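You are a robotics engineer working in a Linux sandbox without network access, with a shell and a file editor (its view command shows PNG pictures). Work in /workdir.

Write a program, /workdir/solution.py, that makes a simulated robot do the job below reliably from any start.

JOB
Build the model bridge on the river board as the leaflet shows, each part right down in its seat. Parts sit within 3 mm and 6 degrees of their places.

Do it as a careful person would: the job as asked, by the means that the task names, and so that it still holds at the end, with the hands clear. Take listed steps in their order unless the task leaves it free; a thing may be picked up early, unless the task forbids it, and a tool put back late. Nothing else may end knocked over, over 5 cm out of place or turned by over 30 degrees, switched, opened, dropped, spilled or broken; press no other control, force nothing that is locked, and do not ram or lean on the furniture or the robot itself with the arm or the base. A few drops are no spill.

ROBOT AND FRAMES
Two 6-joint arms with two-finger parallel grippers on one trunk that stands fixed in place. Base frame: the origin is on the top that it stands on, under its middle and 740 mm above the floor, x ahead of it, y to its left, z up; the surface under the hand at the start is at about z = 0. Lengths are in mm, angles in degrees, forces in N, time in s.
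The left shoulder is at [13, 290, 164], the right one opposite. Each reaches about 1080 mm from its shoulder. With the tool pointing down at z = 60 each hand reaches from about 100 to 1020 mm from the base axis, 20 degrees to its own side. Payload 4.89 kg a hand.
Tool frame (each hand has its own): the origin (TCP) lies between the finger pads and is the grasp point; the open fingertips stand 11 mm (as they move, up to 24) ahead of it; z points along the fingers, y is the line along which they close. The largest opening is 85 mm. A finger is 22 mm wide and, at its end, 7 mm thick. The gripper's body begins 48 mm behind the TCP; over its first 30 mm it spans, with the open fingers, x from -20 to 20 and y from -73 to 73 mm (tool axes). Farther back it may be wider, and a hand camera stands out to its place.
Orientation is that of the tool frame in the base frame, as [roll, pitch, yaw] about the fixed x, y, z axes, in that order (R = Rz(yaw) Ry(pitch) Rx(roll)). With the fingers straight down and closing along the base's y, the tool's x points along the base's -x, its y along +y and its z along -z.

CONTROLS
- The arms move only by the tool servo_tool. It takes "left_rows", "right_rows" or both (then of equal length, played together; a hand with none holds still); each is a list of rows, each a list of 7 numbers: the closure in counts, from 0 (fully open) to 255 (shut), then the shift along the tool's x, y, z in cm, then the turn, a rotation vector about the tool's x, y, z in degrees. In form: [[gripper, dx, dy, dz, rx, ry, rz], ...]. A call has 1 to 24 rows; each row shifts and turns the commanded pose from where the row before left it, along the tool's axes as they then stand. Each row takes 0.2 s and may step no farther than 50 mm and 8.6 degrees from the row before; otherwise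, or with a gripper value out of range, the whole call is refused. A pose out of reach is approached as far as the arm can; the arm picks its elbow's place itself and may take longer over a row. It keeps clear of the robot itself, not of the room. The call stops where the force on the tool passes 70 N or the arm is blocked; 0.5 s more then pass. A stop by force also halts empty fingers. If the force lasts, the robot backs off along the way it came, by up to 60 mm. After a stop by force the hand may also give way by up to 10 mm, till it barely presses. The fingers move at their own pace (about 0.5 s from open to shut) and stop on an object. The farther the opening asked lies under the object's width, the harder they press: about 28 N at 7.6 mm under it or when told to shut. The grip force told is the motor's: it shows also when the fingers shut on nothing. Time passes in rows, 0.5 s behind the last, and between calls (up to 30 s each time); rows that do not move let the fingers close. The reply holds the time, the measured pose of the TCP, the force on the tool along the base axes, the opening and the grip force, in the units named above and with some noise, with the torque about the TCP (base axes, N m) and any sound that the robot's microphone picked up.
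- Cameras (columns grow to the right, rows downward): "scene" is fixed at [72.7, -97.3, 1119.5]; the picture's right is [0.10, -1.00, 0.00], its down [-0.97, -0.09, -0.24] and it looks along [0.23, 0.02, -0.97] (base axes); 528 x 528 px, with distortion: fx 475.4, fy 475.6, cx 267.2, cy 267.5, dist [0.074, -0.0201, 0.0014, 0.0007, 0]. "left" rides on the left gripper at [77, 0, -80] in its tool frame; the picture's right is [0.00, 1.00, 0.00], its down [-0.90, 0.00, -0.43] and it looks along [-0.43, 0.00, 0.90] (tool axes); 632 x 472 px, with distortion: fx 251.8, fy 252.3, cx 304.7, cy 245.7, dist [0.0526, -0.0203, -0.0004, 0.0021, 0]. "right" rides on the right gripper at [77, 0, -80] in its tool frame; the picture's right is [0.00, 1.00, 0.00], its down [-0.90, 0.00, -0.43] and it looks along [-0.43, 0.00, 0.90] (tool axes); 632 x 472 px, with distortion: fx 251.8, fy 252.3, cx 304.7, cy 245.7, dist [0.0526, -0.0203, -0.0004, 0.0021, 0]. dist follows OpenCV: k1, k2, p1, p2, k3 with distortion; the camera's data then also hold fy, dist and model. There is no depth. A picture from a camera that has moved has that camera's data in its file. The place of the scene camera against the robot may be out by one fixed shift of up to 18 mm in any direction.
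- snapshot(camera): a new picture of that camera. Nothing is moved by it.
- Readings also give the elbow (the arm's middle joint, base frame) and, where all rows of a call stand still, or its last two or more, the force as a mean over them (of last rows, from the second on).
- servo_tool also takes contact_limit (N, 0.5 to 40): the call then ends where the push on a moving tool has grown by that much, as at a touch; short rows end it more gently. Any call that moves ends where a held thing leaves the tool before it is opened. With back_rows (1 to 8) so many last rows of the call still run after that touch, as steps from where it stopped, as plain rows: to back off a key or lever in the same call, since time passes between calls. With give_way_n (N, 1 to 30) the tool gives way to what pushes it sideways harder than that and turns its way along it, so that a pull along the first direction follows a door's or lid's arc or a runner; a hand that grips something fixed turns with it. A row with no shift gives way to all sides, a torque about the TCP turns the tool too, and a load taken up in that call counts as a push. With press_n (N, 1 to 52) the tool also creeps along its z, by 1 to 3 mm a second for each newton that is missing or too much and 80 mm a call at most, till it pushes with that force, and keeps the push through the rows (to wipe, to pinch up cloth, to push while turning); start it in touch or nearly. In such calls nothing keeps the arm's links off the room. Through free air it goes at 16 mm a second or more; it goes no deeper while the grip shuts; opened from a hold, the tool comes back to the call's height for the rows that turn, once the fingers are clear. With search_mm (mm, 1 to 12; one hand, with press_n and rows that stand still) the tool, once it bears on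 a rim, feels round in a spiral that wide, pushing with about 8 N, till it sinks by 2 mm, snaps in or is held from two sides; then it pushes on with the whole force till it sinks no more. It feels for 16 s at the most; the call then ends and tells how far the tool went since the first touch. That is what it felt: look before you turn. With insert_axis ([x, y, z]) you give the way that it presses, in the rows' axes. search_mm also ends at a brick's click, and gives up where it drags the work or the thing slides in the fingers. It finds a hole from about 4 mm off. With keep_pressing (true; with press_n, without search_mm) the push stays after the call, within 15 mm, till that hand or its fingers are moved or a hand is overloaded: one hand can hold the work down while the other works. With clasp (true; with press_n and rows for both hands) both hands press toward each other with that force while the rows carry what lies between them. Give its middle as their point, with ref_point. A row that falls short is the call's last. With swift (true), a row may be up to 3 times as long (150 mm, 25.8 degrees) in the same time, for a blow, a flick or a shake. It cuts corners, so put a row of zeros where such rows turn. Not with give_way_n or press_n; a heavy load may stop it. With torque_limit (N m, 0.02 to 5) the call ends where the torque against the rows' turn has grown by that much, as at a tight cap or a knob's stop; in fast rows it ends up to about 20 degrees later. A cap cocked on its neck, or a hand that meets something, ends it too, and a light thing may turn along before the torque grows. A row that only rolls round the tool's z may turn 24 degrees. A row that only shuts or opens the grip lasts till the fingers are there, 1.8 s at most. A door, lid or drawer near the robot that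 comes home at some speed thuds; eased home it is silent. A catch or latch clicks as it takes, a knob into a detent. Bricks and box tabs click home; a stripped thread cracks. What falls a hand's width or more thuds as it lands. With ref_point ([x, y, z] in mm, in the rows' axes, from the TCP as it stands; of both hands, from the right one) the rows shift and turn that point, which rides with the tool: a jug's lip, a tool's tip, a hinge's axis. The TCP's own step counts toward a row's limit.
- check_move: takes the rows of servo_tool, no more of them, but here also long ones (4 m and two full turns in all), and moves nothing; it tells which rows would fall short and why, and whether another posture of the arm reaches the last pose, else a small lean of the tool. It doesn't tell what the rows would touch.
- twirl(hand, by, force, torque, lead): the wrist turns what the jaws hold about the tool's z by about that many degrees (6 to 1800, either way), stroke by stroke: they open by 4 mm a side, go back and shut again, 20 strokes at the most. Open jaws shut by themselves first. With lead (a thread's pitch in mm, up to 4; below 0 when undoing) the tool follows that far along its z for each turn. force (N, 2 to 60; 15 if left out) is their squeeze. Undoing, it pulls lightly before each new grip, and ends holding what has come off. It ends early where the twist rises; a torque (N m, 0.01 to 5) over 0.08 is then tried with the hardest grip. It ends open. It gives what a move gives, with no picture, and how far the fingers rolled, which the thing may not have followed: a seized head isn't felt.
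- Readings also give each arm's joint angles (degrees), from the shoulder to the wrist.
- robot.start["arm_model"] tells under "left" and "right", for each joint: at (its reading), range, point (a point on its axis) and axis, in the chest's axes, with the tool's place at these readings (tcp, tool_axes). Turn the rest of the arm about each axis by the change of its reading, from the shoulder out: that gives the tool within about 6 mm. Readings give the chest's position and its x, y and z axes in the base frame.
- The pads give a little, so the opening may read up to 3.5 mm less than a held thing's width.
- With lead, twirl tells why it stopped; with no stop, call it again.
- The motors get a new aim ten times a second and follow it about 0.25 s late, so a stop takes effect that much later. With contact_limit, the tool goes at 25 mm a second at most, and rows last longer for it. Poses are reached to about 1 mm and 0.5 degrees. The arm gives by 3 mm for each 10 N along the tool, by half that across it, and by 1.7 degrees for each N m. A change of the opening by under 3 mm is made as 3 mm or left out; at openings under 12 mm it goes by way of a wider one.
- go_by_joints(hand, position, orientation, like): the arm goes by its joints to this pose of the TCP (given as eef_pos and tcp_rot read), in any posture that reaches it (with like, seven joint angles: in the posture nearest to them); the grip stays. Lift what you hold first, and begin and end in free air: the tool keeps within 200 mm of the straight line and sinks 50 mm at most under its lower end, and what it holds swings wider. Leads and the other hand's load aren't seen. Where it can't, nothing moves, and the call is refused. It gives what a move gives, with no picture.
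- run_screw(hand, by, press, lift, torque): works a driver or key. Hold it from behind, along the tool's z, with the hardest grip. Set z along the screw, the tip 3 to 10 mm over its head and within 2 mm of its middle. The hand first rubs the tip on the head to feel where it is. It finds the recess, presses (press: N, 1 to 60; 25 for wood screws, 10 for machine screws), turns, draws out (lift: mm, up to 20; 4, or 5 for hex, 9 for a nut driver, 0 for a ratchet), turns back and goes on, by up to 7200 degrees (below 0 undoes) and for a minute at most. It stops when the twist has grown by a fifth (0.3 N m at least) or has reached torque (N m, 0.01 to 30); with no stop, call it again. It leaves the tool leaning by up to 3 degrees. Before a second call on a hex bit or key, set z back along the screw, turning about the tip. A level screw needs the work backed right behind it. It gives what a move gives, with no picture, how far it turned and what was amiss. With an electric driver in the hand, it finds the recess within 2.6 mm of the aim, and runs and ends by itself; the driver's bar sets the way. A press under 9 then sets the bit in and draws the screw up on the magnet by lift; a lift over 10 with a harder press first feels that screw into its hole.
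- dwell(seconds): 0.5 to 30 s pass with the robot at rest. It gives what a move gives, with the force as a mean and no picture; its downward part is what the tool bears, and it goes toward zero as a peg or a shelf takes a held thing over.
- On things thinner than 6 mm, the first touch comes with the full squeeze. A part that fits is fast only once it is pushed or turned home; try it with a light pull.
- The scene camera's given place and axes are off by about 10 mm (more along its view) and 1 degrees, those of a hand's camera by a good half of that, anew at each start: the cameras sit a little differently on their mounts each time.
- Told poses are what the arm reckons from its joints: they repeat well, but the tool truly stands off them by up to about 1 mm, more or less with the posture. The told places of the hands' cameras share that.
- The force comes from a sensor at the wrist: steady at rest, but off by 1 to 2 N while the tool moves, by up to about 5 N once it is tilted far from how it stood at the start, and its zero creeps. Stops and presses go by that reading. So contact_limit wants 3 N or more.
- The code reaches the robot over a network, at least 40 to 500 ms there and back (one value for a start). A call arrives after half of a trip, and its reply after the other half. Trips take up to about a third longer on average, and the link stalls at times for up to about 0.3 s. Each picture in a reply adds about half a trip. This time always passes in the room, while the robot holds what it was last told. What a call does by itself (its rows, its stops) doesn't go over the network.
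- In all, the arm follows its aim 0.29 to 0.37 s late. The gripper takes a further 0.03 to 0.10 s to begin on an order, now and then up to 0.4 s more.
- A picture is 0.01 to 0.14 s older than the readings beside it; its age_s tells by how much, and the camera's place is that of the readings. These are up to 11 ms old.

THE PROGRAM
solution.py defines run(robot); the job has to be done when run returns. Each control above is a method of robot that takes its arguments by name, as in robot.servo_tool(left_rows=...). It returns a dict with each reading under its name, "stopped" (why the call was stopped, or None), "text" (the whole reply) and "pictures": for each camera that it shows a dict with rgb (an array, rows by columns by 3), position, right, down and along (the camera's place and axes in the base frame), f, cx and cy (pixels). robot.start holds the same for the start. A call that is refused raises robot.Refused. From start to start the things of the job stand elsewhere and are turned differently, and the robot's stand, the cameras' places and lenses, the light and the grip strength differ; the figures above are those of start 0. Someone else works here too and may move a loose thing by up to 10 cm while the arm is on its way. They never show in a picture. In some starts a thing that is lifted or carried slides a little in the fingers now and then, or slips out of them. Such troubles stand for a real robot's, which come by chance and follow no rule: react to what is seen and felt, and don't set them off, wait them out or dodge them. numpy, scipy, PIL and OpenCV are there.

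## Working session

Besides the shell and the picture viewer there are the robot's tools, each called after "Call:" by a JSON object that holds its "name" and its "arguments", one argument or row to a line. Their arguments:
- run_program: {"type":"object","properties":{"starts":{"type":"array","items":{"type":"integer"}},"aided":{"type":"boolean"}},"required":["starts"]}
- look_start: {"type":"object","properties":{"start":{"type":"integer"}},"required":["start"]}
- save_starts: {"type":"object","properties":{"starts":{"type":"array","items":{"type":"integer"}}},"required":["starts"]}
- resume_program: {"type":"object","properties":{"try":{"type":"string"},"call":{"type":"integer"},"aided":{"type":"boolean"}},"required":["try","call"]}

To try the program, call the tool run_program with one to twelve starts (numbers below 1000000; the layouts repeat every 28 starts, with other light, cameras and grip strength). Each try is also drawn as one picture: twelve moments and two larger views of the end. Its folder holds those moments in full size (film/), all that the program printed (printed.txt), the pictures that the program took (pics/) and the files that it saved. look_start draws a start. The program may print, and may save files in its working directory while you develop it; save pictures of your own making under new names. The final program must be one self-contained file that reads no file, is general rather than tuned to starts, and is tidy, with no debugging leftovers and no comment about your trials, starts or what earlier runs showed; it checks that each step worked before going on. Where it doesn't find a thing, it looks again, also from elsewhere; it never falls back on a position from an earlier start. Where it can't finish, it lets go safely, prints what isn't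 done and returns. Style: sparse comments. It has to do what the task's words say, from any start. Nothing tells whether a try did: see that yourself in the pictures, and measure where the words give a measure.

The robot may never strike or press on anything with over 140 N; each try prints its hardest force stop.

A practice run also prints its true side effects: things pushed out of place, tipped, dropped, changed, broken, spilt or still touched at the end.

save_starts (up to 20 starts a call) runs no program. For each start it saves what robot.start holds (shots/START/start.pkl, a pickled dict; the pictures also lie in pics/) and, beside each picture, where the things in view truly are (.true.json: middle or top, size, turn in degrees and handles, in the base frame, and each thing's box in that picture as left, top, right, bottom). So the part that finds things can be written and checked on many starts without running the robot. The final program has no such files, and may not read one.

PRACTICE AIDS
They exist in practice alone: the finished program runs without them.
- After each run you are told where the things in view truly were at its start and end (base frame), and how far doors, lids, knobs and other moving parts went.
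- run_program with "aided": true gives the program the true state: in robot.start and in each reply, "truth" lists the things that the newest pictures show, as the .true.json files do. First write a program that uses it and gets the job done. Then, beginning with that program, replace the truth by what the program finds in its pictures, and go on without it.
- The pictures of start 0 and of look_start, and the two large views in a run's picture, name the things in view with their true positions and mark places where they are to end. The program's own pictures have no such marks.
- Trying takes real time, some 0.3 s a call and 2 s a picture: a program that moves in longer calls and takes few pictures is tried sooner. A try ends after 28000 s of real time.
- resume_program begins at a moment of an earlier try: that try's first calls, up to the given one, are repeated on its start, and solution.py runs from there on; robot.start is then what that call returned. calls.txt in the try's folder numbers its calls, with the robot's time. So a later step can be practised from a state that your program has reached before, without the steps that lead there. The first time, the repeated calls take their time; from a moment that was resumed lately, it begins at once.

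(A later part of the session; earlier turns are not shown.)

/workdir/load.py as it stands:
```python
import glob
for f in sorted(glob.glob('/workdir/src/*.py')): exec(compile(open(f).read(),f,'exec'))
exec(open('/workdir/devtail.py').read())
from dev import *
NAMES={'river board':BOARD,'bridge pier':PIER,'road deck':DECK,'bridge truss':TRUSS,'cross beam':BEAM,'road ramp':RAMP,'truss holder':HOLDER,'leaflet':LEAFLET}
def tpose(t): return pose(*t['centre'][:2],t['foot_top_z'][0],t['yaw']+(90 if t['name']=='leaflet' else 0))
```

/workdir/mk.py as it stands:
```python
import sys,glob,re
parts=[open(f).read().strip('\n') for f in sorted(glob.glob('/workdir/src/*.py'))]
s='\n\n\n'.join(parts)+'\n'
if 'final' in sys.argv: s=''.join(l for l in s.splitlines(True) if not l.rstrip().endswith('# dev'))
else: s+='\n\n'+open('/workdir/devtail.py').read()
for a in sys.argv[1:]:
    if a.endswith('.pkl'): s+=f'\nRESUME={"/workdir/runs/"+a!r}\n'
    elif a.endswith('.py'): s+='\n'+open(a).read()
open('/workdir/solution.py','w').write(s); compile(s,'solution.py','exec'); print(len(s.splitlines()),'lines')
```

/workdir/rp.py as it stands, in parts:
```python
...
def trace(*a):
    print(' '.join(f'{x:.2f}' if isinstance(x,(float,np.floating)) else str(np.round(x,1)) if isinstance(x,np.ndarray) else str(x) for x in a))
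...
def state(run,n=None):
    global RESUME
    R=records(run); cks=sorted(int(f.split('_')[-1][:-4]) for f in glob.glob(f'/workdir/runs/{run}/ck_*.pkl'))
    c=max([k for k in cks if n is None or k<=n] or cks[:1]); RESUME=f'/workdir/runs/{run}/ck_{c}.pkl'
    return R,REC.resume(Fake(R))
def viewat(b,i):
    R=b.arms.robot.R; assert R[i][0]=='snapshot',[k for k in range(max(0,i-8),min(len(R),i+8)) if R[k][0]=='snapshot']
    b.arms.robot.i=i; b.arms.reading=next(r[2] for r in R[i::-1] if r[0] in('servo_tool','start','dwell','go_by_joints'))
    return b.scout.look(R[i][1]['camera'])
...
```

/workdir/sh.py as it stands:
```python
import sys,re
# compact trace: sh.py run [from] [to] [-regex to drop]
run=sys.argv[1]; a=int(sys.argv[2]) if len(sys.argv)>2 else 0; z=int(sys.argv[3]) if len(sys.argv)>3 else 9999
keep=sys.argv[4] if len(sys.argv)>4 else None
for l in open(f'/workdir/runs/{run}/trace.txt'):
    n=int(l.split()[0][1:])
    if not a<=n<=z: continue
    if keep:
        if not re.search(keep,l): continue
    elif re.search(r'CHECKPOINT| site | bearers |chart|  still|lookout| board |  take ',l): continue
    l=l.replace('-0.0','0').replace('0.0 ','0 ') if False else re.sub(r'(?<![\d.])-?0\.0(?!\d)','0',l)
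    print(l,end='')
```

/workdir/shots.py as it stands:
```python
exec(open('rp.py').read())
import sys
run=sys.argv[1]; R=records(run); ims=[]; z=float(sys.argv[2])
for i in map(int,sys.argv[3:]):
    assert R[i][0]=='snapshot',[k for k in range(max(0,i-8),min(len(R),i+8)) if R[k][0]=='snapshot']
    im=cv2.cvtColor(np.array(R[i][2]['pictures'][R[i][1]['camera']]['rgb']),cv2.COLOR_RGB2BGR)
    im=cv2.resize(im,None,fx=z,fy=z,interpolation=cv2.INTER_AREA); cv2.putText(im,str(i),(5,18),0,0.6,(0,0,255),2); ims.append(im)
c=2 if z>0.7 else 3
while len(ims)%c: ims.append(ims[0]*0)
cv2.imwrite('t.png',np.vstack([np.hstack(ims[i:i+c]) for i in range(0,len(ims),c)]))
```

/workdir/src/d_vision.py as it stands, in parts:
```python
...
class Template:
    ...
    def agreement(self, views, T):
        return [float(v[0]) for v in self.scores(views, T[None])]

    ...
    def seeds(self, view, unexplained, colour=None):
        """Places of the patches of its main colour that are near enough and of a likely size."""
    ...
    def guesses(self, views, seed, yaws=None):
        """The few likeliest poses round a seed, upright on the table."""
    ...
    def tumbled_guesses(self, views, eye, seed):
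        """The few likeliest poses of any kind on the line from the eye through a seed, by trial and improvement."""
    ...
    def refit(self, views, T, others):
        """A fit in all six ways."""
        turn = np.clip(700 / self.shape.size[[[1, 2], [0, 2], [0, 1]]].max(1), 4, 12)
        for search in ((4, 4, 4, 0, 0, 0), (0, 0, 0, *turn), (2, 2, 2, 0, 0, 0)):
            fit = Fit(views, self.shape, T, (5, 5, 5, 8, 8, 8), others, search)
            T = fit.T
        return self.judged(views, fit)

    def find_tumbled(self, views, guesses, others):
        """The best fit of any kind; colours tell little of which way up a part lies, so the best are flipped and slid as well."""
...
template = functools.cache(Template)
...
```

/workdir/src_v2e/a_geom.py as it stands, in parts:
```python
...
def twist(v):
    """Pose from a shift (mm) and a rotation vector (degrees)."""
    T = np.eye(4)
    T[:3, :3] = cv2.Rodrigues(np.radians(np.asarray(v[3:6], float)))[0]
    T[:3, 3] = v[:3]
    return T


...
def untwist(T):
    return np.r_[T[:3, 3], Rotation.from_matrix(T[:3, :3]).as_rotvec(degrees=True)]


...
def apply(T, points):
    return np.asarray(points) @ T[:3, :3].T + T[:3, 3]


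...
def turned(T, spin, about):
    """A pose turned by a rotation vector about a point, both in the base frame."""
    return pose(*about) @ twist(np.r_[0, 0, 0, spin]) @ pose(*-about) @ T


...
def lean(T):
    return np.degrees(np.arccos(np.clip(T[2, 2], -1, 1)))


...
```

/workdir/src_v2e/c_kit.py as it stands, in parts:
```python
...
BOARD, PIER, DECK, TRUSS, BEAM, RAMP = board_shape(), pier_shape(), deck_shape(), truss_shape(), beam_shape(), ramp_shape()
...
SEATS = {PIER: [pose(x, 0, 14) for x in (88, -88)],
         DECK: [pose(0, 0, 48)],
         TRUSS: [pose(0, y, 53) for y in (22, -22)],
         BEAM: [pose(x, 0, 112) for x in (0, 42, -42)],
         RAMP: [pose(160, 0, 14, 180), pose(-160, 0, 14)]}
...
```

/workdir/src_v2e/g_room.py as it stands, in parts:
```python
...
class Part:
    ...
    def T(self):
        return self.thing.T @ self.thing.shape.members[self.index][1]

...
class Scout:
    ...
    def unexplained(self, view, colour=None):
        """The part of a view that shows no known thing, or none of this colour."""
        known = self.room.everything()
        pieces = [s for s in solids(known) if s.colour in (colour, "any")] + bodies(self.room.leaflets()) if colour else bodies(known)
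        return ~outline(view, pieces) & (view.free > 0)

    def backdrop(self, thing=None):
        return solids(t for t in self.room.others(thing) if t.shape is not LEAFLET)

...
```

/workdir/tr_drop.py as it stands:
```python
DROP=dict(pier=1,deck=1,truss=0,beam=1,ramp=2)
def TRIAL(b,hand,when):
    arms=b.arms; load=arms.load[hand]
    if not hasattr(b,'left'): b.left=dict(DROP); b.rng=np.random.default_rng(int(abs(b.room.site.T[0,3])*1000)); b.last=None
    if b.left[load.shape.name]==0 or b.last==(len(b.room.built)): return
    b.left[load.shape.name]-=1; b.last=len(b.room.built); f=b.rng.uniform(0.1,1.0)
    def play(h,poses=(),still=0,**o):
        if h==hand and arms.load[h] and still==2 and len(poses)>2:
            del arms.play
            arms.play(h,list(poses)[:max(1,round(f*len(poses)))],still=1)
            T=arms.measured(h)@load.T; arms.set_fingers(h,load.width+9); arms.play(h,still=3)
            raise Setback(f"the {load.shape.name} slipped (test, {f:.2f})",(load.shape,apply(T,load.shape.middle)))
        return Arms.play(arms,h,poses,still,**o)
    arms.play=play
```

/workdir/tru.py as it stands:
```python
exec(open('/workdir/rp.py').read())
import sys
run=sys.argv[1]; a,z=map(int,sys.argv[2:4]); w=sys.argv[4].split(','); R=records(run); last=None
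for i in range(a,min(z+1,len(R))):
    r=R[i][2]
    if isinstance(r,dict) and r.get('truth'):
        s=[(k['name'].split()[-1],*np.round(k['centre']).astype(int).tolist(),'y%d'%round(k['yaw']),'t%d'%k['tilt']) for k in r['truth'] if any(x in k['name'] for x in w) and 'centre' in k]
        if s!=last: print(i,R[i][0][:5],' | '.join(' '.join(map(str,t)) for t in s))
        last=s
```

```bash
cd /workdir && export OMP_NUM_THREADS=1 OPENBLAS_NUM_THREADS=1 && cat > t_h.py <<'E'
exec(open('/workdir/rp.py').read())
for sh,n,ids in ((DECK,125,(125,128,131,134)),(RAMP,712,(712,715,720,723)),(RAMP,790,None),(RAMP,922,None)):
    R,b=state('033_start56',n); ids=ids or [i for i in range(n,n+30) if R[i][0]=='snapshot'][:4]
    vs=[viewat(b,i) for i in ids]; tp=template(sh)
    print(ids,[v.hand for v in vs],[round(tp.agreement([v],t.T)[0],2) for v in vs for t in b.room.things if t.shape is sh])
    for seed in tp.seeds(vs[0],b.scout.unexplained(vs[0],'road'),'road')[:2]:
        g=tp.tumbled_guesses(vs,vs[0].T[:3,3],seed); g2=tp.guesses(vs,seed)
        f=tp.find_tumbled(vs,g+g2,b.scout.backdrop()); print(seed.round(),len(g),len(g2),f and (round(f.support,2),round(f.colour,2),untwist(f.T).round()))
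E
python t_h.py
```

```text
(125, 128, 131, 134) ['left', 'left', 'left', 'left'] []
[307. 192.  14.] 5 3 (np.float64(0.67), 0.68, array([290., 168.,  15.,  25.,  19.,  73.]))
(712, 715, 720, 723) ['left', 'left', 'left', 'left'] [0.73, 0.52, 0.88, 0.0]
[384. 132.  28.] 5 2 (np.float64(0.7), 0.78, array([390., 112.,  -1.,   1.,  -2., -89.]))
[791, 794, 797, 800] ['left', 'left', 'left', 'left'] [0.0, 0.0, 0.0, 0.0]
[456. 151.  28.] 5 2 (np.float64(0.76), 0.78, array([456., 152.,  -0.,  -1.,   1., -89.]))
[924, 927, 930, 933] ['left', 'left', 'left', 'left'] []
[387. 185.  28.] 5 2 (np.float64(0.65), 0.75, array([ 387.,  184.,   -1.,    0.,   -1., -103.]))
```

```bash
cd /workdir && python mk.py tr_drop.py && cp -r src src_v2f
```

```text
2301 lines
```

Call:
{"name": "run_program", "arguments": {
  "starts": [56,58,64,82,83],
  "aided": true
}}

```text
start 56: the program ran to its end; ended at 762 s after 448 calls; force stops 0; side effects: none; picture: runs/034_start56/film.png
truly, at the start (base frame, mm): river board middle [198.0, 80.0, 10.0], turned 75.0 degrees; bridge pier middle [454.0, 220.0, 23.0], turned -143.0 degrees; road ramp middle [203.0, -286.0, 24.0], turned 10.0 degrees; bridge pier middle [461.0, 316.0, 23.0], turned -171.0 degrees; road ramp middle [365.0, -448.0, 24.0], turned 16.0 degrees; road deck middle [290.0, 424.0, 7.0], turned -31.0 degrees; bridge truss middle [410.0, -4.0, 48.0], turned -113.0 degrees; bridge truss middle [451.0, -21.0, 48.0], turned -113.0 degrees; cross beam middle [446.0, 116.0, 10.0], turned -127.0 degrees; cross beam middle [450.0, -378.0, 10.0], turned -112.0 degrees; cross beam middle [488.0, -232.0, 10.0], turned -99.0 degrees; leaflet middle [615.0, 5.0, 133.0], turned -89.0 degrees; truss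 holder middle [430.0, -13.0, 13.0], turned -113.0 degrees
truly, at the end (base frame, mm): river board middle [198.0, 81.0, 10.0], turned 74.0 degrees; bridge pier middle [175.0, -4.0, 37.0], turned -105.0 degrees; road ramp middle [241.0, 235.0, 38.0], turned -106.0 degrees; bridge pier middle [222.0, 165.0, 37.0], turned 75.0 degrees; road ramp middle [155.0, -73.0, 38.0], turned 74.0 degrees; road deck middle [198.0, 80.0, 55.0], turned -106.0 degrees; bridge truss middle [220.0, 75.0, 89.0], turned -106.0 degrees; bridge truss middle [177.0, 87.0, 89.0], turned -106.0 degrees; cross beam middle [210.0, 121.0, 122.0], turned 74.0 degrees; cross beam middle [187.0, 40.0, 122.0], turned -106.0 degrees; cross beam middle [198.0, 81.0, 122.0], turned -106.0 degrees; truss holder middle [430.0, -13.0, 13.0], turned -113.0 degrees; leaflet middle [615.0, 5.0, 133.0], turned -89.0 degrees
the pier slipped (test, 0.15)
the deck slipped (test, 0.23)
the beam slipped (test, 0.52)
the ramp slipped (test, 0.75)
the ramp slipped (test, 0.21)
The bridge is built.

start 58: the program ran to its end; ended at 866 s after 535 calls; force stops 0; side effects: none; picture: runs/034_start58/film.png
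truly, at the start (base frame, mm): river board middle [199.0, 34.0, 10.0], turned 80.0 degrees; bridge pier middle [314.0, 323.0, 23.0], turned -107.0 degrees; road ramp middle [282.0, -327.0, 24.0], turned 92.0 degrees; bridge pier middle [409.0, 339.0, 23.0], turned 141.0 degrees; road ramp middle [121.0, -297.0, 24.0], turned 140.0 degrees; road deck middle [387.0, 471.0, 7.0], turned -20.0 degrees; bridge truss middle [348.0, 44.0, 48.0], turned -97.0 degrees; bridge truss middle [392.0, 39.0, 48.0], turned -97.0 degrees; cross beam middle [395.0, -198.0, 10.0], turned -140.0 degrees; cross beam middle [355.0, -92.0, 10.0], turned -59.0 degrees; cross beam middle [461.0, -264.0, 10.0], turned 53.0 degrees; leaflet middle [556.0, 60.0, 133.0], turned -87.0 degrees; truss holder middle [370.0, 42.0, 13.0], turned -97.0 degrees
truly, at the end (base frame, mm): river board middle [199.0, 34.0, 10.0], turned 80.0 degrees; bridge pier middle [184.0, -53.0, 37.0], turned 80.0 degrees; road ramp middle [228.0, 191.0, 38.0], turned -100.0 degrees; bridge pier middle [215.0, 120.0, 37.0], turned 80.0 degrees; road ramp middle [171.0, -123.0, 38.0], turned 80.0 degrees; road deck middle [200.0, 34.0, 55.0], turned -100.0 degrees; bridge truss middle [178.0, 38.0, 89.0], turned -100.0 degrees; bridge truss middle [221.0, 30.0, 89.0], turned -100.0 degrees; cross beam middle [193.0, -7.0, 122.0], turned -101.0 degrees; cross beam middle [207.0, 75.0, 122.0], turned -101.0 degrees; cross beam middle [200.0, 34.0, 122.0], turned 79.0 degrees; truss holder middle [370.0, 42.0, 13.0], turned -97.0 degrees; leaflet middle [556.0, 60.0, 133.0], turned -87.0 degrees
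the pier slipped (test, 0.64)
the deck slipped (test, 0.41)
the beam slipped (test, 0.37)
the ramp slipped (test, 0.99)
the ramp slipped (test, 0.78)
The bridge is built.

start 64: the program ran to its end; ended at 965 s after 633 calls; force stops 0; side effects: none; picture: runs/034_start64/film.png
truly, at the start (base frame, mm): river board middle [270.0, 62.0, 10.0], turned -93.0 degrees; bridge pier middle [437.0, 184.0, 23.0], turned 163.0 degrees; road ramp middle [359.0, -237.0, 24.0], turned -161.0 degrees; bridge pier middle [51.0, 183.0, 23.0], turned 147.0 degrees; road ramp middle [199.0, -280.0, 24.0], turned -3.0 degrees; road deck middle [372.0, 359.0, 7.0], turned 1.0 degrees; bridge truss middle [392.0, 28.0, 48.0], turned -94.0 degrees; bridge truss middle [436.0, 24.0, 48.0], turned -94.0 degrees; cross beam middle [496.0, -344.0, 10.0], turned -142.0 degrees; cross beam middle [434.0, -114.0, 10.0], turned -104.0 degrees; cross beam middle [500.0, -249.0, 10.0], turned 103.0 degrees; leaflet middle [594.0, 38.0, 133.0], turned -93.0 degrees; truss holder middle [414.0, 26.0, 13.0], turned -94.0 degrees
truly, at the end (base frame, mm): river board middle [271.0, 63.0, 10.0], turned -93.0 degrees; bridge pier middle [276.0, 151.0, 37.0], turned 87.0 degrees; road ramp middle [262.0, -97.0, 38.0], turned 87.0 degrees; bridge pier middle [266.0, -25.0, 37.0], turned 87.0 degrees; road ramp middle [280.0, 221.0, 38.0], turned -93.0 degrees; road deck middle [272.0, 63.0, 55.0], turned 87.0 degrees; bridge truss middle [250.0, 64.0, 89.0], turned -93.0 degrees; bridge truss middle [293.0, 62.0, 89.0], turned -93.0 degrees; cross beam middle [269.0, 21.0, 122.0], turned -93.0 degrees; cross beam middle [274.0, 105.0, 122.0], turned 87.0 degrees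; cross beam middle [272.0, 63.0, 122.0], turned 87.0 degrees; truss holder middle [414.0, 26.0, 13.0], turned -94.0 degrees; leaflet middle [594.0, 38.0, 133.0], turned -93.0 degrees
the pier slipped (test, 0.71)
the deck slipped (test, 0.39)
the deck is no longer where it was
the beam slipped (test, 0.73)
no way was found to bring a beam to its seat
no way was found to bring a beam to its seat
the ramp slipped (test, 0.55)
the ramp slipped (test, 0.60)
The bridge is built.

start 82: the program ran to its end; ended at 1280 s after 763 calls; force stops 0; side effects: none; picture: runs/034_start82/film.png
truly, at the start (base frame, mm): river board middle [245.0, -381.0, 10.0], turned -89.0 degrees; bridge pier middle [462.0, -161.0, 23.0], turned 3.0 degrees; road ramp middle [127.0, -758.0, 24.0], turned 122.0 degrees; bridge pier middle [347.0, -167.0, 23.0], turned -58.0 degrees; road ramp middle [251.0, -852.0, 24.0], turned -86.0 degrees; road deck middle [344.0, -9.0, 7.0], turned 144.0 degrees; bridge truss middle [367.0, -452.0, 48.0], turned -81.0 degrees; bridge truss middle [411.0, -446.0, 48.0], turned -81.0 degrees; cross beam middle [402.0, -207.0, 10.0], turned 176.0 degrees; cross beam middle [338.0, -697.0, 10.0], turned 120.0 degrees; cross beam middle [416.0, -645.0, 10.0], turned 5.0 degrees; antler piece middle [315.0, 149.0, 56.0], turned -90.0 degrees; moose muzzle middle [315.0, 187.0, 38.0], turned -90.0 degrees; fir sapling middle [315.0, 225.0, 44.0], turned -90.0 degrees; slotted holder middle [315.0, 225.0, 13.0], turned -90.0 degrees; moose scarf middle [315.0, 263.0, 43.0], turned -90.0 degrees
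truly, at the end (base frame, mm): river board middle [245.0, -381.0, 10.0], turned -89.0 degrees; bridge pier middle [244.0, -294.0, 37.0], turned 91.0 degrees; road ramp middle [242.0, 1.0, 24.0], turned 180.0 degrees; bridge pier middle [246.0, -470.0, 37.0], turned -89.0 degrees; road ramp middle [241.0, -80.0, 24.0], turned 180.0 degrees; road deck middle [245.0, -382.0, 55.0], turned 91.0 degrees; bridge truss middle [267.0, -383.0, 89.0], turned -89.0 degrees; bridge truss middle [223.0, -383.0, 89.0], turned -89.0 degrees; cross beam middle [245.0, -383.0, 122.0], turned 91.0 degrees; cross beam middle [245.0, -341.0, 122.0], turned -89.0 degrees; cross beam middle [245.0, -425.0, 129.0], turned 91.0 degrees; leaflet middle [608.0, -383.0, 133.0], turned -91.0 degrees; truss holder middle [389.0, -449.0, 13.0], turned -82.0 degrees
the pier slipped (test, 0.42)
the deck slipped (test, 0.71)
the beam slipped (test, 0.83)
the beam would not go into its seat
the beam would not go into its seat
the beam would not go into its seat
no way was found to bring a beam to its seat
no way was found to bring a beam to its seat
no way was found to bring a beam to its seat
no way was found to bring a beam to its seat
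the beam is no longer where it was
no way was found to bring a beam to its seat
no way was found to bring a beam to its seat
no way was found to bring a beam to its seat
the beam is no longer where it was
no way was found to bring a beam to its seat
Not in place: 1 x beam, 2 x ramp

start 83: the program ran to its end; ended at 718 s after 447 calls; force stops 0; side effects: none; picture: runs/034_start83/film.png
truly, at the start (base frame, mm): river board middle [295.0, 31.0, 10.0], turned -90.0 degrees; bridge pier middle [427.0, 177.0, 23.0], turned 36.0 degrees; road ramp middle [186.0, -326.0, 24.0], turned -58.0 degrees; bridge pier middle [364.0, 306.0, 23.0], turned 143.0 degrees; road ramp middle [339.0, -471.0, 24.0], turned -10.0 degrees; road deck middle [296.0, 409.0, 7.0], turned -170.0 degrees; bridge truss middle [410.0, 34.0, 48.0], turned -90.0 degrees; bridge truss middle [454.0, 34.0, 48.0], turned -90.0 degrees; cross beam middle [107.0, 23.0, 10.0], turned -113.0 degrees; cross beam middle [421.0, -121.0, 10.0], turned -112.0 degrees; cross beam middle [483.0, -241.0, 10.0], turned 20.0 degrees; leaflet middle [600.0, 34.0, 133.0], turned -88.0 degrees; truss holder middle [432.0, 34.0, 13.0], turned -90.0 degrees
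truly, at the end (base frame, mm): river board middle [296.0, 32.0, 10.0], turned -91.0 degrees; bridge pier middle [297.0, 120.0, 37.0], turned 89.0 degrees; road ramp middle [297.0, 192.0, 38.0], turned -90.0 degrees; bridge pier middle [295.0, -56.0, 37.0], turned 89.0 degrees; road ramp middle [294.0, -128.0, 38.0], turned 89.0 degrees; road deck middle [296.0, 32.0, 55.0], turned -91.0 degrees; bridge truss middle [318.0, 31.0, 89.0], turned -91.0 degrees; bridge truss middle [274.0, 32.0, 89.0], turned -91.0 degrees; cross beam middle [296.0, 74.0, 122.0], turned -91.0 degrees; cross beam middle [296.0, 32.0, 122.0], turned -91.0 degrees; cross beam middle [296.0, -10.0, 122.0], turned 89.0 degrees; truss holder middle [432.0, 34.0, 13.0], turned -90.0 degrees; leaflet middle [600.0, 34.0, 133.0], turned -88.0 degrees
the pier slipped (test, 0.23)
the deck slipped (test, 0.51)
the beam slipped (test, 0.73)
the ramp slipped (test, 0.26)
the ramp slipped (test, 0.77)
The bridge is built.
```

```bash
cd /workdir && export OMP_NUM_THREADS=1 OPENBLAS_NUM_THREADS=1; python sh.py 034_start82 0 9999 'SETBACK|move |examined|laid|STOP|gone|doubt' | cut -c1-150 | awk '/beam slipped/{f=1} f' | head -40; python tru.py 034_start82 200 763 'cross,bridge truss' | cut -c1-200 | awk 'NR%4==1' | head -30
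```

```text
#200 SETBACK the beam slipped (test, 0.83) 319.50 [360.0 -319.5 107.7]
#218 examined beam [365.6 -353.5 20.0] 4 0.83 0.86 4.00 [367.2 -352.5 -0.4 0.1 -2.9 4.0]
#218 move beam right 5.03 [338.5 -697.6 28.0] 210.57 0.12 30 to [360.0 -120.0 0] False
#231 laid beam [360.3 -120.0 -1.1 0 -0.2 -30.2] -1.10
#233 move ramp right 7.56 [253.9 -861.4 35.3] 274.44 0.61 64 to [240.0 -80.0 0] False
#250 laid ramp [240.6 -80.0 0.5 0.2 0 179.8] 0.36
#252 move ramp right 7.70 [120.5 -746.6 32.4] 122.97 0.77 64 to [240.0 0 0] False
#271 laid ramp [241.8 0.7 -0.7 0 -0.2 179.8] -0.79
#273 move truss right 1.40 [368.1 -450.9 81.1] 98.20 10.20 26 to [267.3 -381.3 53.0] True
#277 move truss right 1.39 [369.0 -465.0 81.9] 98.68 9.60 26 to [267.3 -381.3 53.0] True
#299 move truss left 4.77 [410.0 -441.9 82.9] 98.55 19.69 26 to [223.4 -381.1 53.3] True
#327 move beam right 2.00 [360.3 -120.0 28.2] 239.80 0.00 30 to [244.0 -339.8 112.0] True
#352 move beam right 2.44 [365.9 -355.0 29.3] 94.48 10.36 30 to [245.2 -380.6 112.1] True
#422 SETBACK the beam would not go into its seat 698.60 None
#428 laid beam [359.5 -320.9 1.4 0.3 0.5 0.2] 1.25
#436 move beam left 3.22 [402.5 -207.9 27.6] 266.67 0.07 30 to [245.5 -379.8 112.0] True
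#458 move beam right 3.88 [359.6 -325.8 30.5] 90.22 20.00 30 to [245.8 -423.2 112.3] True
#531 SETBACK the beam would not go into its seat 877.60 None
#537 laid beam [360.1 -321.4 1.6 0.3 -0.5 -0.2] 1.34
#545 move beam right 5.56 [360.0 -316.6 30.5] 89.77 20.00 30 to [245.9 -423.9 112.0] True
#613 SETBACK the beam would not go into its seat 1004.50 None
#616 laid beam [244.2 -424.1 120.4 -0.1 0.5 -89.1] 120.16
#639 examined beam [236.3 -410.5 20.0] 4 0.58 0.87 3.84 [245.2 -425.1 119.2 0.5 1.3 90.8]
#643 SETBACK no way was found to bring a beam to its seat 1066.80 None
#650 examined beam [172.0 -438.5 20.0] 2 0.71 0.91 1.20 [245.2 -424.3 138.0 125.8 -124.9 1.7]
#655 SETBACK no way was found to bring a beam to its seat 1086.50 None
#662 examined beam [171.2 -439.2 20.0] 2 0.67 0.92 1.26 [245.1 -424.6 138.2 126.3 126.7 -3.4]
#667 SETBACK no way was found to bring a beam to its seat 1106.20 None
#674 examined beam [172.6 -438.3 20.0] 2 0.69 0.90 1.26 [245.1 -424.3 138.0 125.9 127.0 -3.6]
#679 SETBACK no way was found to bring a beam to its seat 1125.90 None
#686 examined beam [172.7 -438.6 20.0] 2 0.69 0.93 1.24 [244.5 -425.1 118.1 -3.2 -0.9 -89.5]
#686 move beam right 3.81 [250.1 -423.7 148.4] 179.49 21.65 30 to [246.0 -424.3 111.8] True
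#694 SETBACK the beam is no longer where it was 1151.90 [244.8 -424.7 128.1]
#704 examined beam [171.3 -437.1 20.0] 2 0.71 0.87 1.19 [245.4 -424.1 137.7 126.0 127.1 -4.4]
#709 SETBACK no way was found to bring a beam to its seat 1179.40 None
#716 examined beam [172.5 -439.0 20.0] 2 0.69 0.95 1.29 [231.4 -427.7 104.7 31.6 40.4 83.1]
#721 SETBACK no way was found to bring a beam to its seat 1203.80 None
#728 examined beam [172.0 -438.3 20.0] 2 0.69 0.89 1.26 [244.9 -424.5 138.6 126.0 127.2 -3.3]
#733 SETBACK no way was found to bring a beam to its seat 1223.40 None
#740 examined beam [171.1 -438.3 20.0] 2 0.71 0.90 1.19 [245.0 -425.4 118.6 -1.7 3.1 90.7]
200 servo truss 370 -468 48 y-81 t0 | truss 411 -447 48 y-82 t0 | beam 402 -207 10 y176 t0 | beam 338 -697 10 y120 t0 | beam 367 -353 10 y-176 t180
229 servo truss 370 -468 48 y-81 t0 | truss 411 -447 48 y-82 t0 | beam 402 -207 10 y176 t0 | beam 360 -120 37 y-30 t0 | beam 367 -353 10 y-176 t180
289 servo truss 268 -381 128 y-90 t0 | truss 411 -447 48 y-82 t0 | beam 402 -207 10 y176 t0 | beam 361 -120 10 y-30 t0 | beam 367 -353 10 y-176 t180
294 servo truss 275 -381 96 y-90 t10 | truss 411 -447 48 y-82 t0 | beam 402 -207 10 y176 t0 | beam 361 -120 10 y-30 t0 | beam 367 -353 10 y-176 t180
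310 servo truss 268 -381 89 y-90 t0 | truss 412 -447 48 y-82 t0 | beam 402 -207 10 y176 t0 | beam 361 -120 10 y-30 t0 | beam 367 -353 10 y-176 t180
318 servo truss 268 -381 89 y-90 t0 | truss 225 -381 105 y-90 t1 | beam 402 -207 10 y176 t0 | beam 361 -120 10 y-30 t0 | beam 367 -353 10 y-176 t180
323 servo truss 267 -381 89 y-89 t0 | truss 223 -382 89 y-90 t0 | beam 402 -207 10 y176 t0 | beam 361 -120 10 y-30 t0 | beam 367 -353 10 y-176 t180
342 servo truss 267 -381 89 y-89 t0 | truss 223 -382 89 y-89 t0 | beam 402 -207 10 y176 t0 | beam 243 -374 171 y-89 t1 | beam 367 -353 10 y-176 t180
348 servo truss 267 -381 89 y-89 t0 | truss 223 -381 89 y-90 t0 | beam 402 -207 10 y176 t0 | beam 245 -339 122 y-89 t0 | beam 367 -353 10 y-176 t180
363 servo truss 267 -381 89 y-89 t0 | truss 223 -381 89 y-90 t0 | beam 402 -207 10 y176 t0 | beam 245 -339 122 y-89 t0 | beam 428 -291 153 y36 t179
369 servo truss 267 -381 89 y-89 t0 | truss 223 -381 89 y-90 t0 | beam 402 -207 10 y176 t0 | beam 245 -339 122 y-89 t0 | beam 246 -381 140 y-90 t180
373 servo truss 267 -381 89 y-89 t0 | truss 223 -381 89 y-90 t0 | beam 402 -207 10 y176 t0 | beam 245 -339 122 y-90 t0 | beam 239 -391 149 y-90 t180
377 servo truss 267 -381 89 y-89 t0 | truss 223 -381 89 y-89 t0 | beam 402 -207 10 y176 t0 | beam 245 -339 122 y-90 t0 | beam 245 -380 141 y-89 t180
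382 servo truss 267 -381 89 y-89 t0 | truss 223 -381 89 y-89 t0 | beam 402 -207 10 y176 t0 | beam 245 -339 122 y-89 t0 | beam 244 -381 136 y-89 t180
386 servo truss 267 -381 89 y-89 t0 | truss 223 -381 89 y-89 t0 | beam 402 -207 10 y176 t0 | beam 245 -339 122 y-89 t0 | beam 238 -391 141 y-90 t179
391 servo truss 268 -381 89 y-89 t1 | truss 224 -381 89 y-89 t1 | beam 402 -207 10 y176 t0 | beam 246 -339 122 y-90 t0 | beam 245 -381 129 y-90 t179
395 servo truss 268 -381 89 y-89 t1 | truss 224 -381 89 y-90 t1 | beam 402 -207 10 y176 t0 | beam 246 -339 122 y-90 t0 | beam 240 -391 135 y-90 t179
400 servo truss 267 -381 89 y-89 t0 | truss 223 -381 89 y-90 t0 | beam 402 -207 10 y176 t0 | beam 245 -339 122 y-90 t0 | beam 245 -381 129 y-90 t179
404 servo truss 267 -380 89 y-90 t0 | truss 223 -381 89 y-90 t0 | beam 402 -207 10 y176 t0 | beam 245 -338 122 y-89 t0 | beam 237 -390 135 y-90 t179
409 servo truss 267 -381 89 y-90 t0 | truss 223 -381 89 y-90 t0 | beam 402 -207 10 y176 t0 | beam 245 -339 122 y-89 t0 | beam 244 -382 139 y-90 t179
413 servo truss 267 -382 89 y-90 t0 | truss 223 -382 89 y-90 t0 | beam 402 -207 10 y176 t0 | beam 245 -340 122 y-90 t0 | beam 238 -391 149 y-90 t180
417 servo truss 267 -382 89 y-90 t0 | truss 223 -382 89 y-90 t0 | beam 402 -207 10 y176 t0 | beam 245 -340 122 y-90 t0 | beam 244 -380 142 y-90 t179
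422 servo truss 267 -380 89 y-90 t0 | truss 223 -380 89 y-90 t0 | beam 402 -207 10 y176 t0 | beam 245 -338 122 y-90 t0 | beam 243 -380 136 y-90 t179
427 servo truss 267 -380 89 y-90 t0 | truss 223 -380 89 y-90 t0 | beam 402 -207 10 y176 t0 | beam 245 -338 122 y-90 t0 | beam 360 -320 10 y180 t180
472 servo truss 267 -381 89 y-90 t0 | truss 223 -381 89 y-90 t0 | beam 246 -381 122 y91 t0 | beam 245 -339 122 y-90 t0 | beam 244 -369 171 y-89 t180
478 servo truss 267 -381 89 y-90 t0 | truss 223 -381 89 y-90 t0 | beam 246 -381 122 y91 t0 | beam 245 -339 122 y-90 t0 | beam 246 -423 129 y-89 t180
482 servo truss 267 -381 89 y-90 t0 | truss 223 -381 89 y-90 t0 | beam 246 -381 122 y91 t0 | beam 245 -339 122 y-90 t0 | beam 239 -413 135 y-89 t180
487 servo truss 267 -381 89 y-90 t0 | truss 223 -381 89 y-90 t0 | beam 246 -381 122 y91 t0 | beam 245 -339 122 y-90 t0 | beam 245 -423 140 y-90 t180
491 servo truss 267 -381 89 y-90 t0 | truss 223 -381 89 y-90 t0 | beam 246 -381 122 y91 t0 | beam 245 -339 122 y-90 t0 | beam 240 -414 150 y-89 t180
495 servo truss 267 -381 89 y-90 t0 | truss 223 -382 89 y-90 t0 | beam 246 -382 122 y90 t0 | beam 245 -339 122 y-90 t0 | beam 245 -424 142 y-89 t180
```

```bash
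cd /workdir && export OMP_NUM_THREADS=1 OPENBLAS_NUM_THREADS=1 && cat > t_f.py <<'E'
exec(open('/workdir/rp.py').read())
import re
# every examine in the harness runs: both ways up
for run in sorted(glob.glob('runs/03[34]_*')):
    run=run[5:]; R=None
    for l in open(f'runs/{run}/trace.txt'):
        m=re.match(r'#(\d+) examined (\w+) \[(.*?)\] (\d) ([\d.]+) ([\d.]+) ([\d.]+) \[(.*?)\]',l)
        if not m or float(m[5])<0.5 or float(m[7])<1.1: continue
        n=int(m[1]); sh={s.name:s for s in SEATS}[m[2]]; T=twist(np.array(m[8].split(),float))
        if sh is RAMP: continue
        R,b=state(run,n-1); ids=[i for i in range(n,0,-1) if R[i][0]=='snapshot'][:int(m[4])]
        vs=[viewat(b,i) for i in ids]; mid=apply(T,sh.middle); oth=b.scout.backdrop()
        tr=min((k for k in R[n][2]['truth'] if 'centre' in k),key=lambda k:np.linalg.norm(np.array(k['centre'])-mid))
        fs=[template(sh).refit(vs,P,oth) for P in (T,turned(T,180*T[:3,0],mid))]
        print(run,n,sh.name,'true tilt',tr['tilt'],'|',' | '.join('tilt %3d s %.2f c %.2f ev %.1f n %d'%(lean(f.T),f.support,f.colour,f.evidence,f.count) for f in fs),flush=True)
E
timeout 550 python t_f.py
```

```text
033_start56 63 pier true tilt 0 | tilt   4 s 0.66 c 0.80 ev 98.1 n 530 | tilt 178 s 0.66 c 0.73 ev 136.2 n 886
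033_start56 476 deck true tilt 29 | tilt  29 s 0.71 c 0.70 ev 342.5 n 1329 | tilt 146 s 0.52 c 0.15 ev 55.5 n 589
033_start56 594 beam true tilt 0 | tilt   5 s 0.80 c 0.87 ev 128.3 n 503 | tilt 174 s 0.63 c 0.87 ev 122.4 n 586
033_start58 62 pier true tilt 90 | tilt  85 s 0.67 c 0.82 ev 183.6 n 920 | tilt  93 s 0.19 c 0.37 ev -49.9 n 863
033_start58 164 deck true tilt 35 | tilt  35 s 0.68 c 0.77 ev 350.9 n 1509 | tilt 141 s 0.62 c 0.05 ev 88.0 n 652
033_start58 284 beam true tilt 83 | tilt  94 s 0.55 c 0.91 ev 82.3 n 501 | tilt  85 s 0.45 c 0.90 ev 54.3 n 523
033_start58 676 deck true tilt 0 | tilt   0 s 0.58 c 0.47 ev 199.6 n 1211 | tilt 175 s 0.14 c -0.00 ev -29.4 n 488
033_start58 697 deck true tilt 0 | tilt   0 s 0.54 c 0.48 ev 167.4 n 1003 | tilt 173 s 0.11 c -0.00 ev -35.1 n 416
033_start58 719 deck true tilt 0 | tilt   0 s 0.54 c 0.46 ev 168.5 n 1017 | tilt 163 s 0.15 c 0.02 ev -27.0 n 377
033_start58 747 beam true tilt 0 | tilt   1 s 0.69 c 0.90 ev 143.0 n 656 | tilt 178 s 0.59 c 0.89 ev 140.5 n 765
033_start58 807 deck true tilt 0 | tilt   0 s 0.56 c 0.54 ev 231.8 n 1464 | tilt 166 s 0.22 c 0.00 ev -20.9 n 643
033_start64 58 pier true tilt 90 | tilt  88 s 0.70 c 0.91 ev 170.9 n 860 | tilt  90 s 0.19 c 0.45 ev -50.6 n 940
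033_start64 152 deck true tilt 18 | tilt  18 s 0.67 c 0.81 ev 343.9 n 1506 | tilt 156 s 0.53 c 0.12 ev 61.6 n 652
033_start64 255 beam true tilt 57 | tilt  56 s 0.77 c 0.97 ev 222.0 n 752 | tilt 123 s 0.47 c 0.94 ev 102.8 n 884
033_start64 392 beam true tilt 90 | tilt  89 s 0.82 c 0.91 ev 175.2 n 597 | tilt  86 s 0.59 c 0.89 ev 106.4 n 669
033_start66 57 pier true tilt 0 | tilt 178 s 0.71 c 0.74 ev 164.8 n 894 | tilt   0 s 0.63 c 0.75 ev 100.1 n 603
033_start66 129 pier true tilt 180 | tilt 178 s 0.67 c 0.96 ev 159.4 n 994 | tilt   0 s 0.64 c 0.93 ev 104.4 n 635
033_start66 221 deck true tilt 0 | tilt   0 s 0.78 c 0.73 ev 419.2 n 1419 | tilt 179 s 0.21 c 0.04 ev -20.8 n 549
033_start66 381 beam true tilt 90 | tilt  86 s 0.74 c 0.85 ev 163.0 n 657 | tilt  91 s 0.52 c 0.84 ev 83.0 n 663
033_start66 482 beam true tilt 0 | tilt   0 s 0.76 c 0.86 ev 143.1 n 556 | tilt 179 s 0.51 c 0.83 ev 97.0 n 714
034_start56 62 pier true tilt 0 | tilt   6 s 0.65 c 0.85 ev 100.0 n 620 | tilt 174 s 0.66 c 0.82 ev 139.8 n 975
034_start56 143 deck true tilt 0 | tilt   0 s 0.72 c 0.74 ev 367.1 n 1464 | tilt 174 s 0.20 c 0.02 ev -23.8 n 547
034_start56 240 beam true tilt 0 | tilt   4 s 0.87 c 0.84 ev 141.9 n 563 | tilt 176 s 0.66 c 0.84 ev 132.6 n 661
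034_start58 58 pier true tilt 0 | tilt 178 s 0.68 c 0.72 ev 159.7 n 994 | tilt   1 s 0.67 c 0.75 ev 122.9 n 659
034_start58 124 pier true tilt 180 | tilt 175 s 0.64 c 0.96 ev 147.1 n 994 | tilt   4 s 0.63 c 0.94 ev 100.9 n 614
034_start58 217 deck true tilt 0 | tilt   0 s 0.72 c 0.77 ev 365.4 n 1443 | tilt 174 s 0.24 c -0.02 ev -13.2 n 487
034_start58 323 beam true tilt 0 | tilt   3 s 0.85 c 0.89 ev 149.0 n 592 | tilt 175 s 0.71 c 0.88 ev 160.5 n 691
034_start64 60 pier true tilt 0 | tilt   0 s 0.67 c 0.88 ev 128.1 n 685 | tilt 179 s 0.67 c 0.86 ev 162.7 n 1037
034_start64 146 deck true tilt 14 | tilt  14 s 0.75 c 0.75 ev 395.5 n 1414 | tilt 164 s 0.34 c 0.12 ev 8.8 n 544
034_start64 313 beam true tilt 90 | tilt  56 s 0.58 c 0.82 ev 121.2 n 704 | tilt 111 s 0.30 c 0.78 ev 1.3 n 773
034_start64 396 beam true tilt 90 | tilt  91 s 0.71 c 0.81 ev 135.0 n 611 | tilt  87 s 0.52 c 0.78 ev 70.8 n 610
034_start82 57 pier true tilt 90 | tilt  90 s 0.72 c 0.91 ev 186.2 n 865 | tilt  87 s 0.24 c 0.42 ev -25.9 n 912
034_start82 155 deck true tilt 20 | tilt  20 s 0.72 c 0.74 ev 389.0 n 1481 | tilt 155 s 0.58 c 0.07 ev 71.5 n 621
034_start82 218 beam true tilt 180 | tilt   2 s 0.83 c 0.86 ev 132.5 n 553 | tilt 177 s 0.79 c 0.86 ev 164.8 n 627
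034_start82 639 beam true tilt 180 | tilt   1 s 0.57 c 0.86 ev 94.5 n 635 | tilt 179 s 0.55 c 0.88 ev 112.3 n 736
034_start82 650 beam true tilt 180 | tilt 177 s 0.71 c 0.90 ev 67.5 n 228 | tilt   3 s 0.68 c 0.94 ev 52.9 n 221
034_start82 662 beam true tilt 180 | tilt 177 s 0.67 c 0.93 ev 61.2 n 232 | tilt   3 s 0.65 c 0.91 ev 49.4 n 224
034_start82 674 beam true tilt 180 | tilt 177 s 0.69 c 0.90 ev 65.1 n 231 | tilt   3 s 0.68 c 0.87 ev 53.1 n 223
034_start82 686 beam true tilt 180 | tilt   3 s 0.69 c 0.93 ev 54.0 n 223 | tilt 177 s 0.70 c 0.89 ev 66.0 n 231
034_start82 704 beam true tilt 180 | tilt 177 s 0.71 c 0.87 ev 67.3 n 225 | tilt   3 s 0.70 c 0.87 ev 54.3 n 218
034_start82 716 beam true tilt 180 | tilt  47 s 0.63 c 0.92 ev 43.6 n 199 | tilt 132 s 0.60 c 0.90 ev 45.2 n 212
034_start82 728 beam true tilt 180 | tilt 177 s 0.69 c 0.89 ev 64.3 n 231 | tilt   3 s 0.68 c 0.89 ev 53.3 n 225
034_start82 740 beam true tilt 180 | tilt   3 s 0.71 c 0.90 ev 54.4 n 214 | tilt 177 s 0.69 c 0.90 ev 62.9 n 226
034_start82 758 beam true tilt 180 | tilt  60 s 0.73 c 0.85 ev 61.3 n 203 | tilt 118 s 0.61 c 0.84 ev 56.1 n 242
034_start83 64 pier true tilt 0 | tilt   4 s 0.65 c 0.83 ev 98.3 n 619 | tilt 178 s 0.67 c 0.80 ev 136.6 n 957
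034_start83 154 deck true tilt 0 | tilt   0 s 0.76 c 0.72 ev 411.1 n 1420 | tilt 145 s 0.19 c -0.17 ev -17.4 n 448
034_start83 206 beam true tilt 0 | tilt   3 s 0.86 c 0.94 ev 168.1 n 656 | tilt 176 s 0.69 c 0.92 ev 158.2 n 746
```

```bash
cd /workdir && export OMP_NUM_THREADS=1 OPENBLAS_NUM_THREADS=1 && for r in 033_start66 034_start58; do python sh.py $r 30 175 'SETBACK|move |examined|laid|STOP|gone|doubt' | cut -c1-150;  python tru.py $r 30 175 pier | awk 'NR%2==0' | head -14; done; python shots.py 034_start58 0.75 52 55 118 121
```

```text
#30 move pier left 1.23 [318.3 185.8 36.0] 190.17 0.23 44 to [183.9 76.8 14.0] True
#45 SETBACK the pier slipped (test, 0.88) 72.60 [185.1 132.2 77.7]
#57 examined pier [187.2 132.0 33.9] 4 0.71 0.74 4.00 [184.1 132.5 54.3 124.7 -128.5 1.8]
#57 move pier left 1.26 [302.5 120.1 36.2] 196.65 0.22 44 to [183.9 76.8 14.0] True
#77 move pier right 44.53 [184.4 142.5 47.3] 88.05 46.45 76 to [320.0 120.0 11.9] False
#94 laid pier [319.3 119.5 12.1 -110.4 29.9 110.3] 0.06
#96 move pier right 19.19 [298.3 131.8 24.9] 149.84 45.00 76 to [320.0 80.0 0] False
#113 laid pier [320.3 80.2 12.4 0 -0.3 -90.3] 12.27
#129 examined pier [320.1 80.6 33.9] 4 0.68 0.96 4.00 [320.2 80.8 46.9 127.3 126.7 1.4]
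#129 move pier left 43.35 [320.5 91.0 34.5] 268.83 44.65 76 to [320.0 120.0 11.9] False
#143 laid pier [320.3 119.1 12.8 -23.7 -87.8 -23.3] 0.67
#145 move pier right 19.19 [299.2 131.2 24.9] 150.01 45.00 76 to [320.0 80.0 0] False
#163 laid pier [321.0 80.0 0.5 -0.2 0.1 90.3] 0.39
#165 move pier right 1.53 [321.0 80.1 35.9] 180.27 0.00 44 to [181.0 -99.3 13.9] True
40 servo pier 318 186 23 y100 t0 | pier 302 121 23 y-73 t0
43 servo pier 185 132 77 y89 t1 | pier 302 121 23 y-73 t0
64 servo pier 184 133 43 y88 t0 | pier 303 121 23 y-73 t0
67 servo pier 184 133 43 y88 t0 | pier 184 22 78 y-91 t0
70 servo pier 184 133 43 y88 t0 | pier 184 77 50 y-91 t0
73 servo pier 184 133 43 y88 t0 | pier 184 77 37 y-91 t0
91 servo pier 309 126 38 y0 t91 | pier 184 77 37 y-91 t0
93 servo pier 309 126 12 y-8 t91 | pier 184 77 37 y-91 t0
95 servo pier 309 126 12 y150 t90 | pier 184 77 37 y-91 t0
107 servo pier 309 126 12 y159 t90 | pier 184 77 37 y-91 t0
109 check pier 310 126 36 y121 t90 | pier 184 77 37 y-91 t0
111 servo pier 320 81 39 y90 t180 | pier 184 77 37 y-91 t0
137 servo pier 321 81 23 y90 t179 | pier 184 77 37 y-91 t0
141 servo pier 300 131 40 y-72 t90 | pier 184 77 37 y-91 t0
#30 move pier left 1.12 [314.3 322.9 36.0] 162.95 0.16 44 to [214.6 120.0 14.0] True
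#46 SETBACK the pier slipped (test, 0.64) 70.00 [257.3 226.5 68.0]
#58 examined pier [254.5 227.7 33.9] 4 0.68 0.75 4.00 [256.0 226.7 54.7 -37.5 174.8 0]
#58 move pier left 1.49 [408.7 337.7 36.6] 231.81 0.63 44 to [214.6 120.0 14.0] True
#78 move pier left 67.84 [265.4 230.9 48.1] 24.01 43.81 76 to [360.0 280.0 11.9] False
#93 laid pier [360.1 280.2 12.2 -69.3 69.0 69.4] 0.23
#95 move pier left 18.49 [360.1 304.5 24.9] 90.13 45.00 76 to [360.0 280.0 0] False
#110 laid pier [359.9 280.3 12.4 -0.4 -0.1 -89.6] 12.26
#124 examined pier [359.0 281.1 33.9] 4 0.66 0.96 4.00 [359.4 281.2 45.9 127.4 -127.0 3.8]
#124 move pier left 43.30 [359.8 291.0 33.1] 88.41 46.78 76 to [360.0 280.0 11.9] False
#139 laid pier [360.5 279.7 12.4 -69.3 69.3 69.5] 0.41
#141 move pier left 18.49 [360.4 304.0 24.9] 90.14 45.00 76 to [360.0 280.0 0] False
#156 laid pier [360.0 280.4 0.8 -0.2 -0.2 -90.1] 0.75
#158 move pier right 2.05 [360.0 280.5 35.9] 179.90 0.00 44 to [183.7 -52.4 14.1] True
40 servo pier 314 324 23 y-107 t0 | pier 409 339 23 y141 t0
43 servo pier 268 243 64 y65 t0 | pier 409 339 23 y141 t0
45 servo pier 256 227 43 y24 t0 | pier 409 339 23 y141 t0
66 servo pier 256 227 43 y24 t0 | pier 409 338 48 y141 t0
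70 servo pier 256 227 43 y24 t0 | pier 215 121 72 y80 t0
73 servo pier 256 227 43 y24 t0 | pier 215 121 47 y80 t0
75 servo pier 256 227 43 y24 t0 | pier 215 120 37 y80 t0
89 servo pier 256 227 67 y24 t0 | pier 215 120 37 y79 t0
92 servo pier 360 292 12 y99 t89 | pier 215 120 37 y79 t0
94 servo pier 360 292 12 y91 t90 | pier 215 120 37 y79 t0
104 servo pier 361 292 12 y75 t90 | pier 215 120 37 y79 t0
106 check pier 361 292 36 y54 t90 | pier 215 120 37 y79 t0
108 servo pier 360 281 38 y90 t180 | pier 215 120 37 y79 t0
135 servo pier 360 281 47 y90 t180 | pier 215 120 37 y79 t0
```

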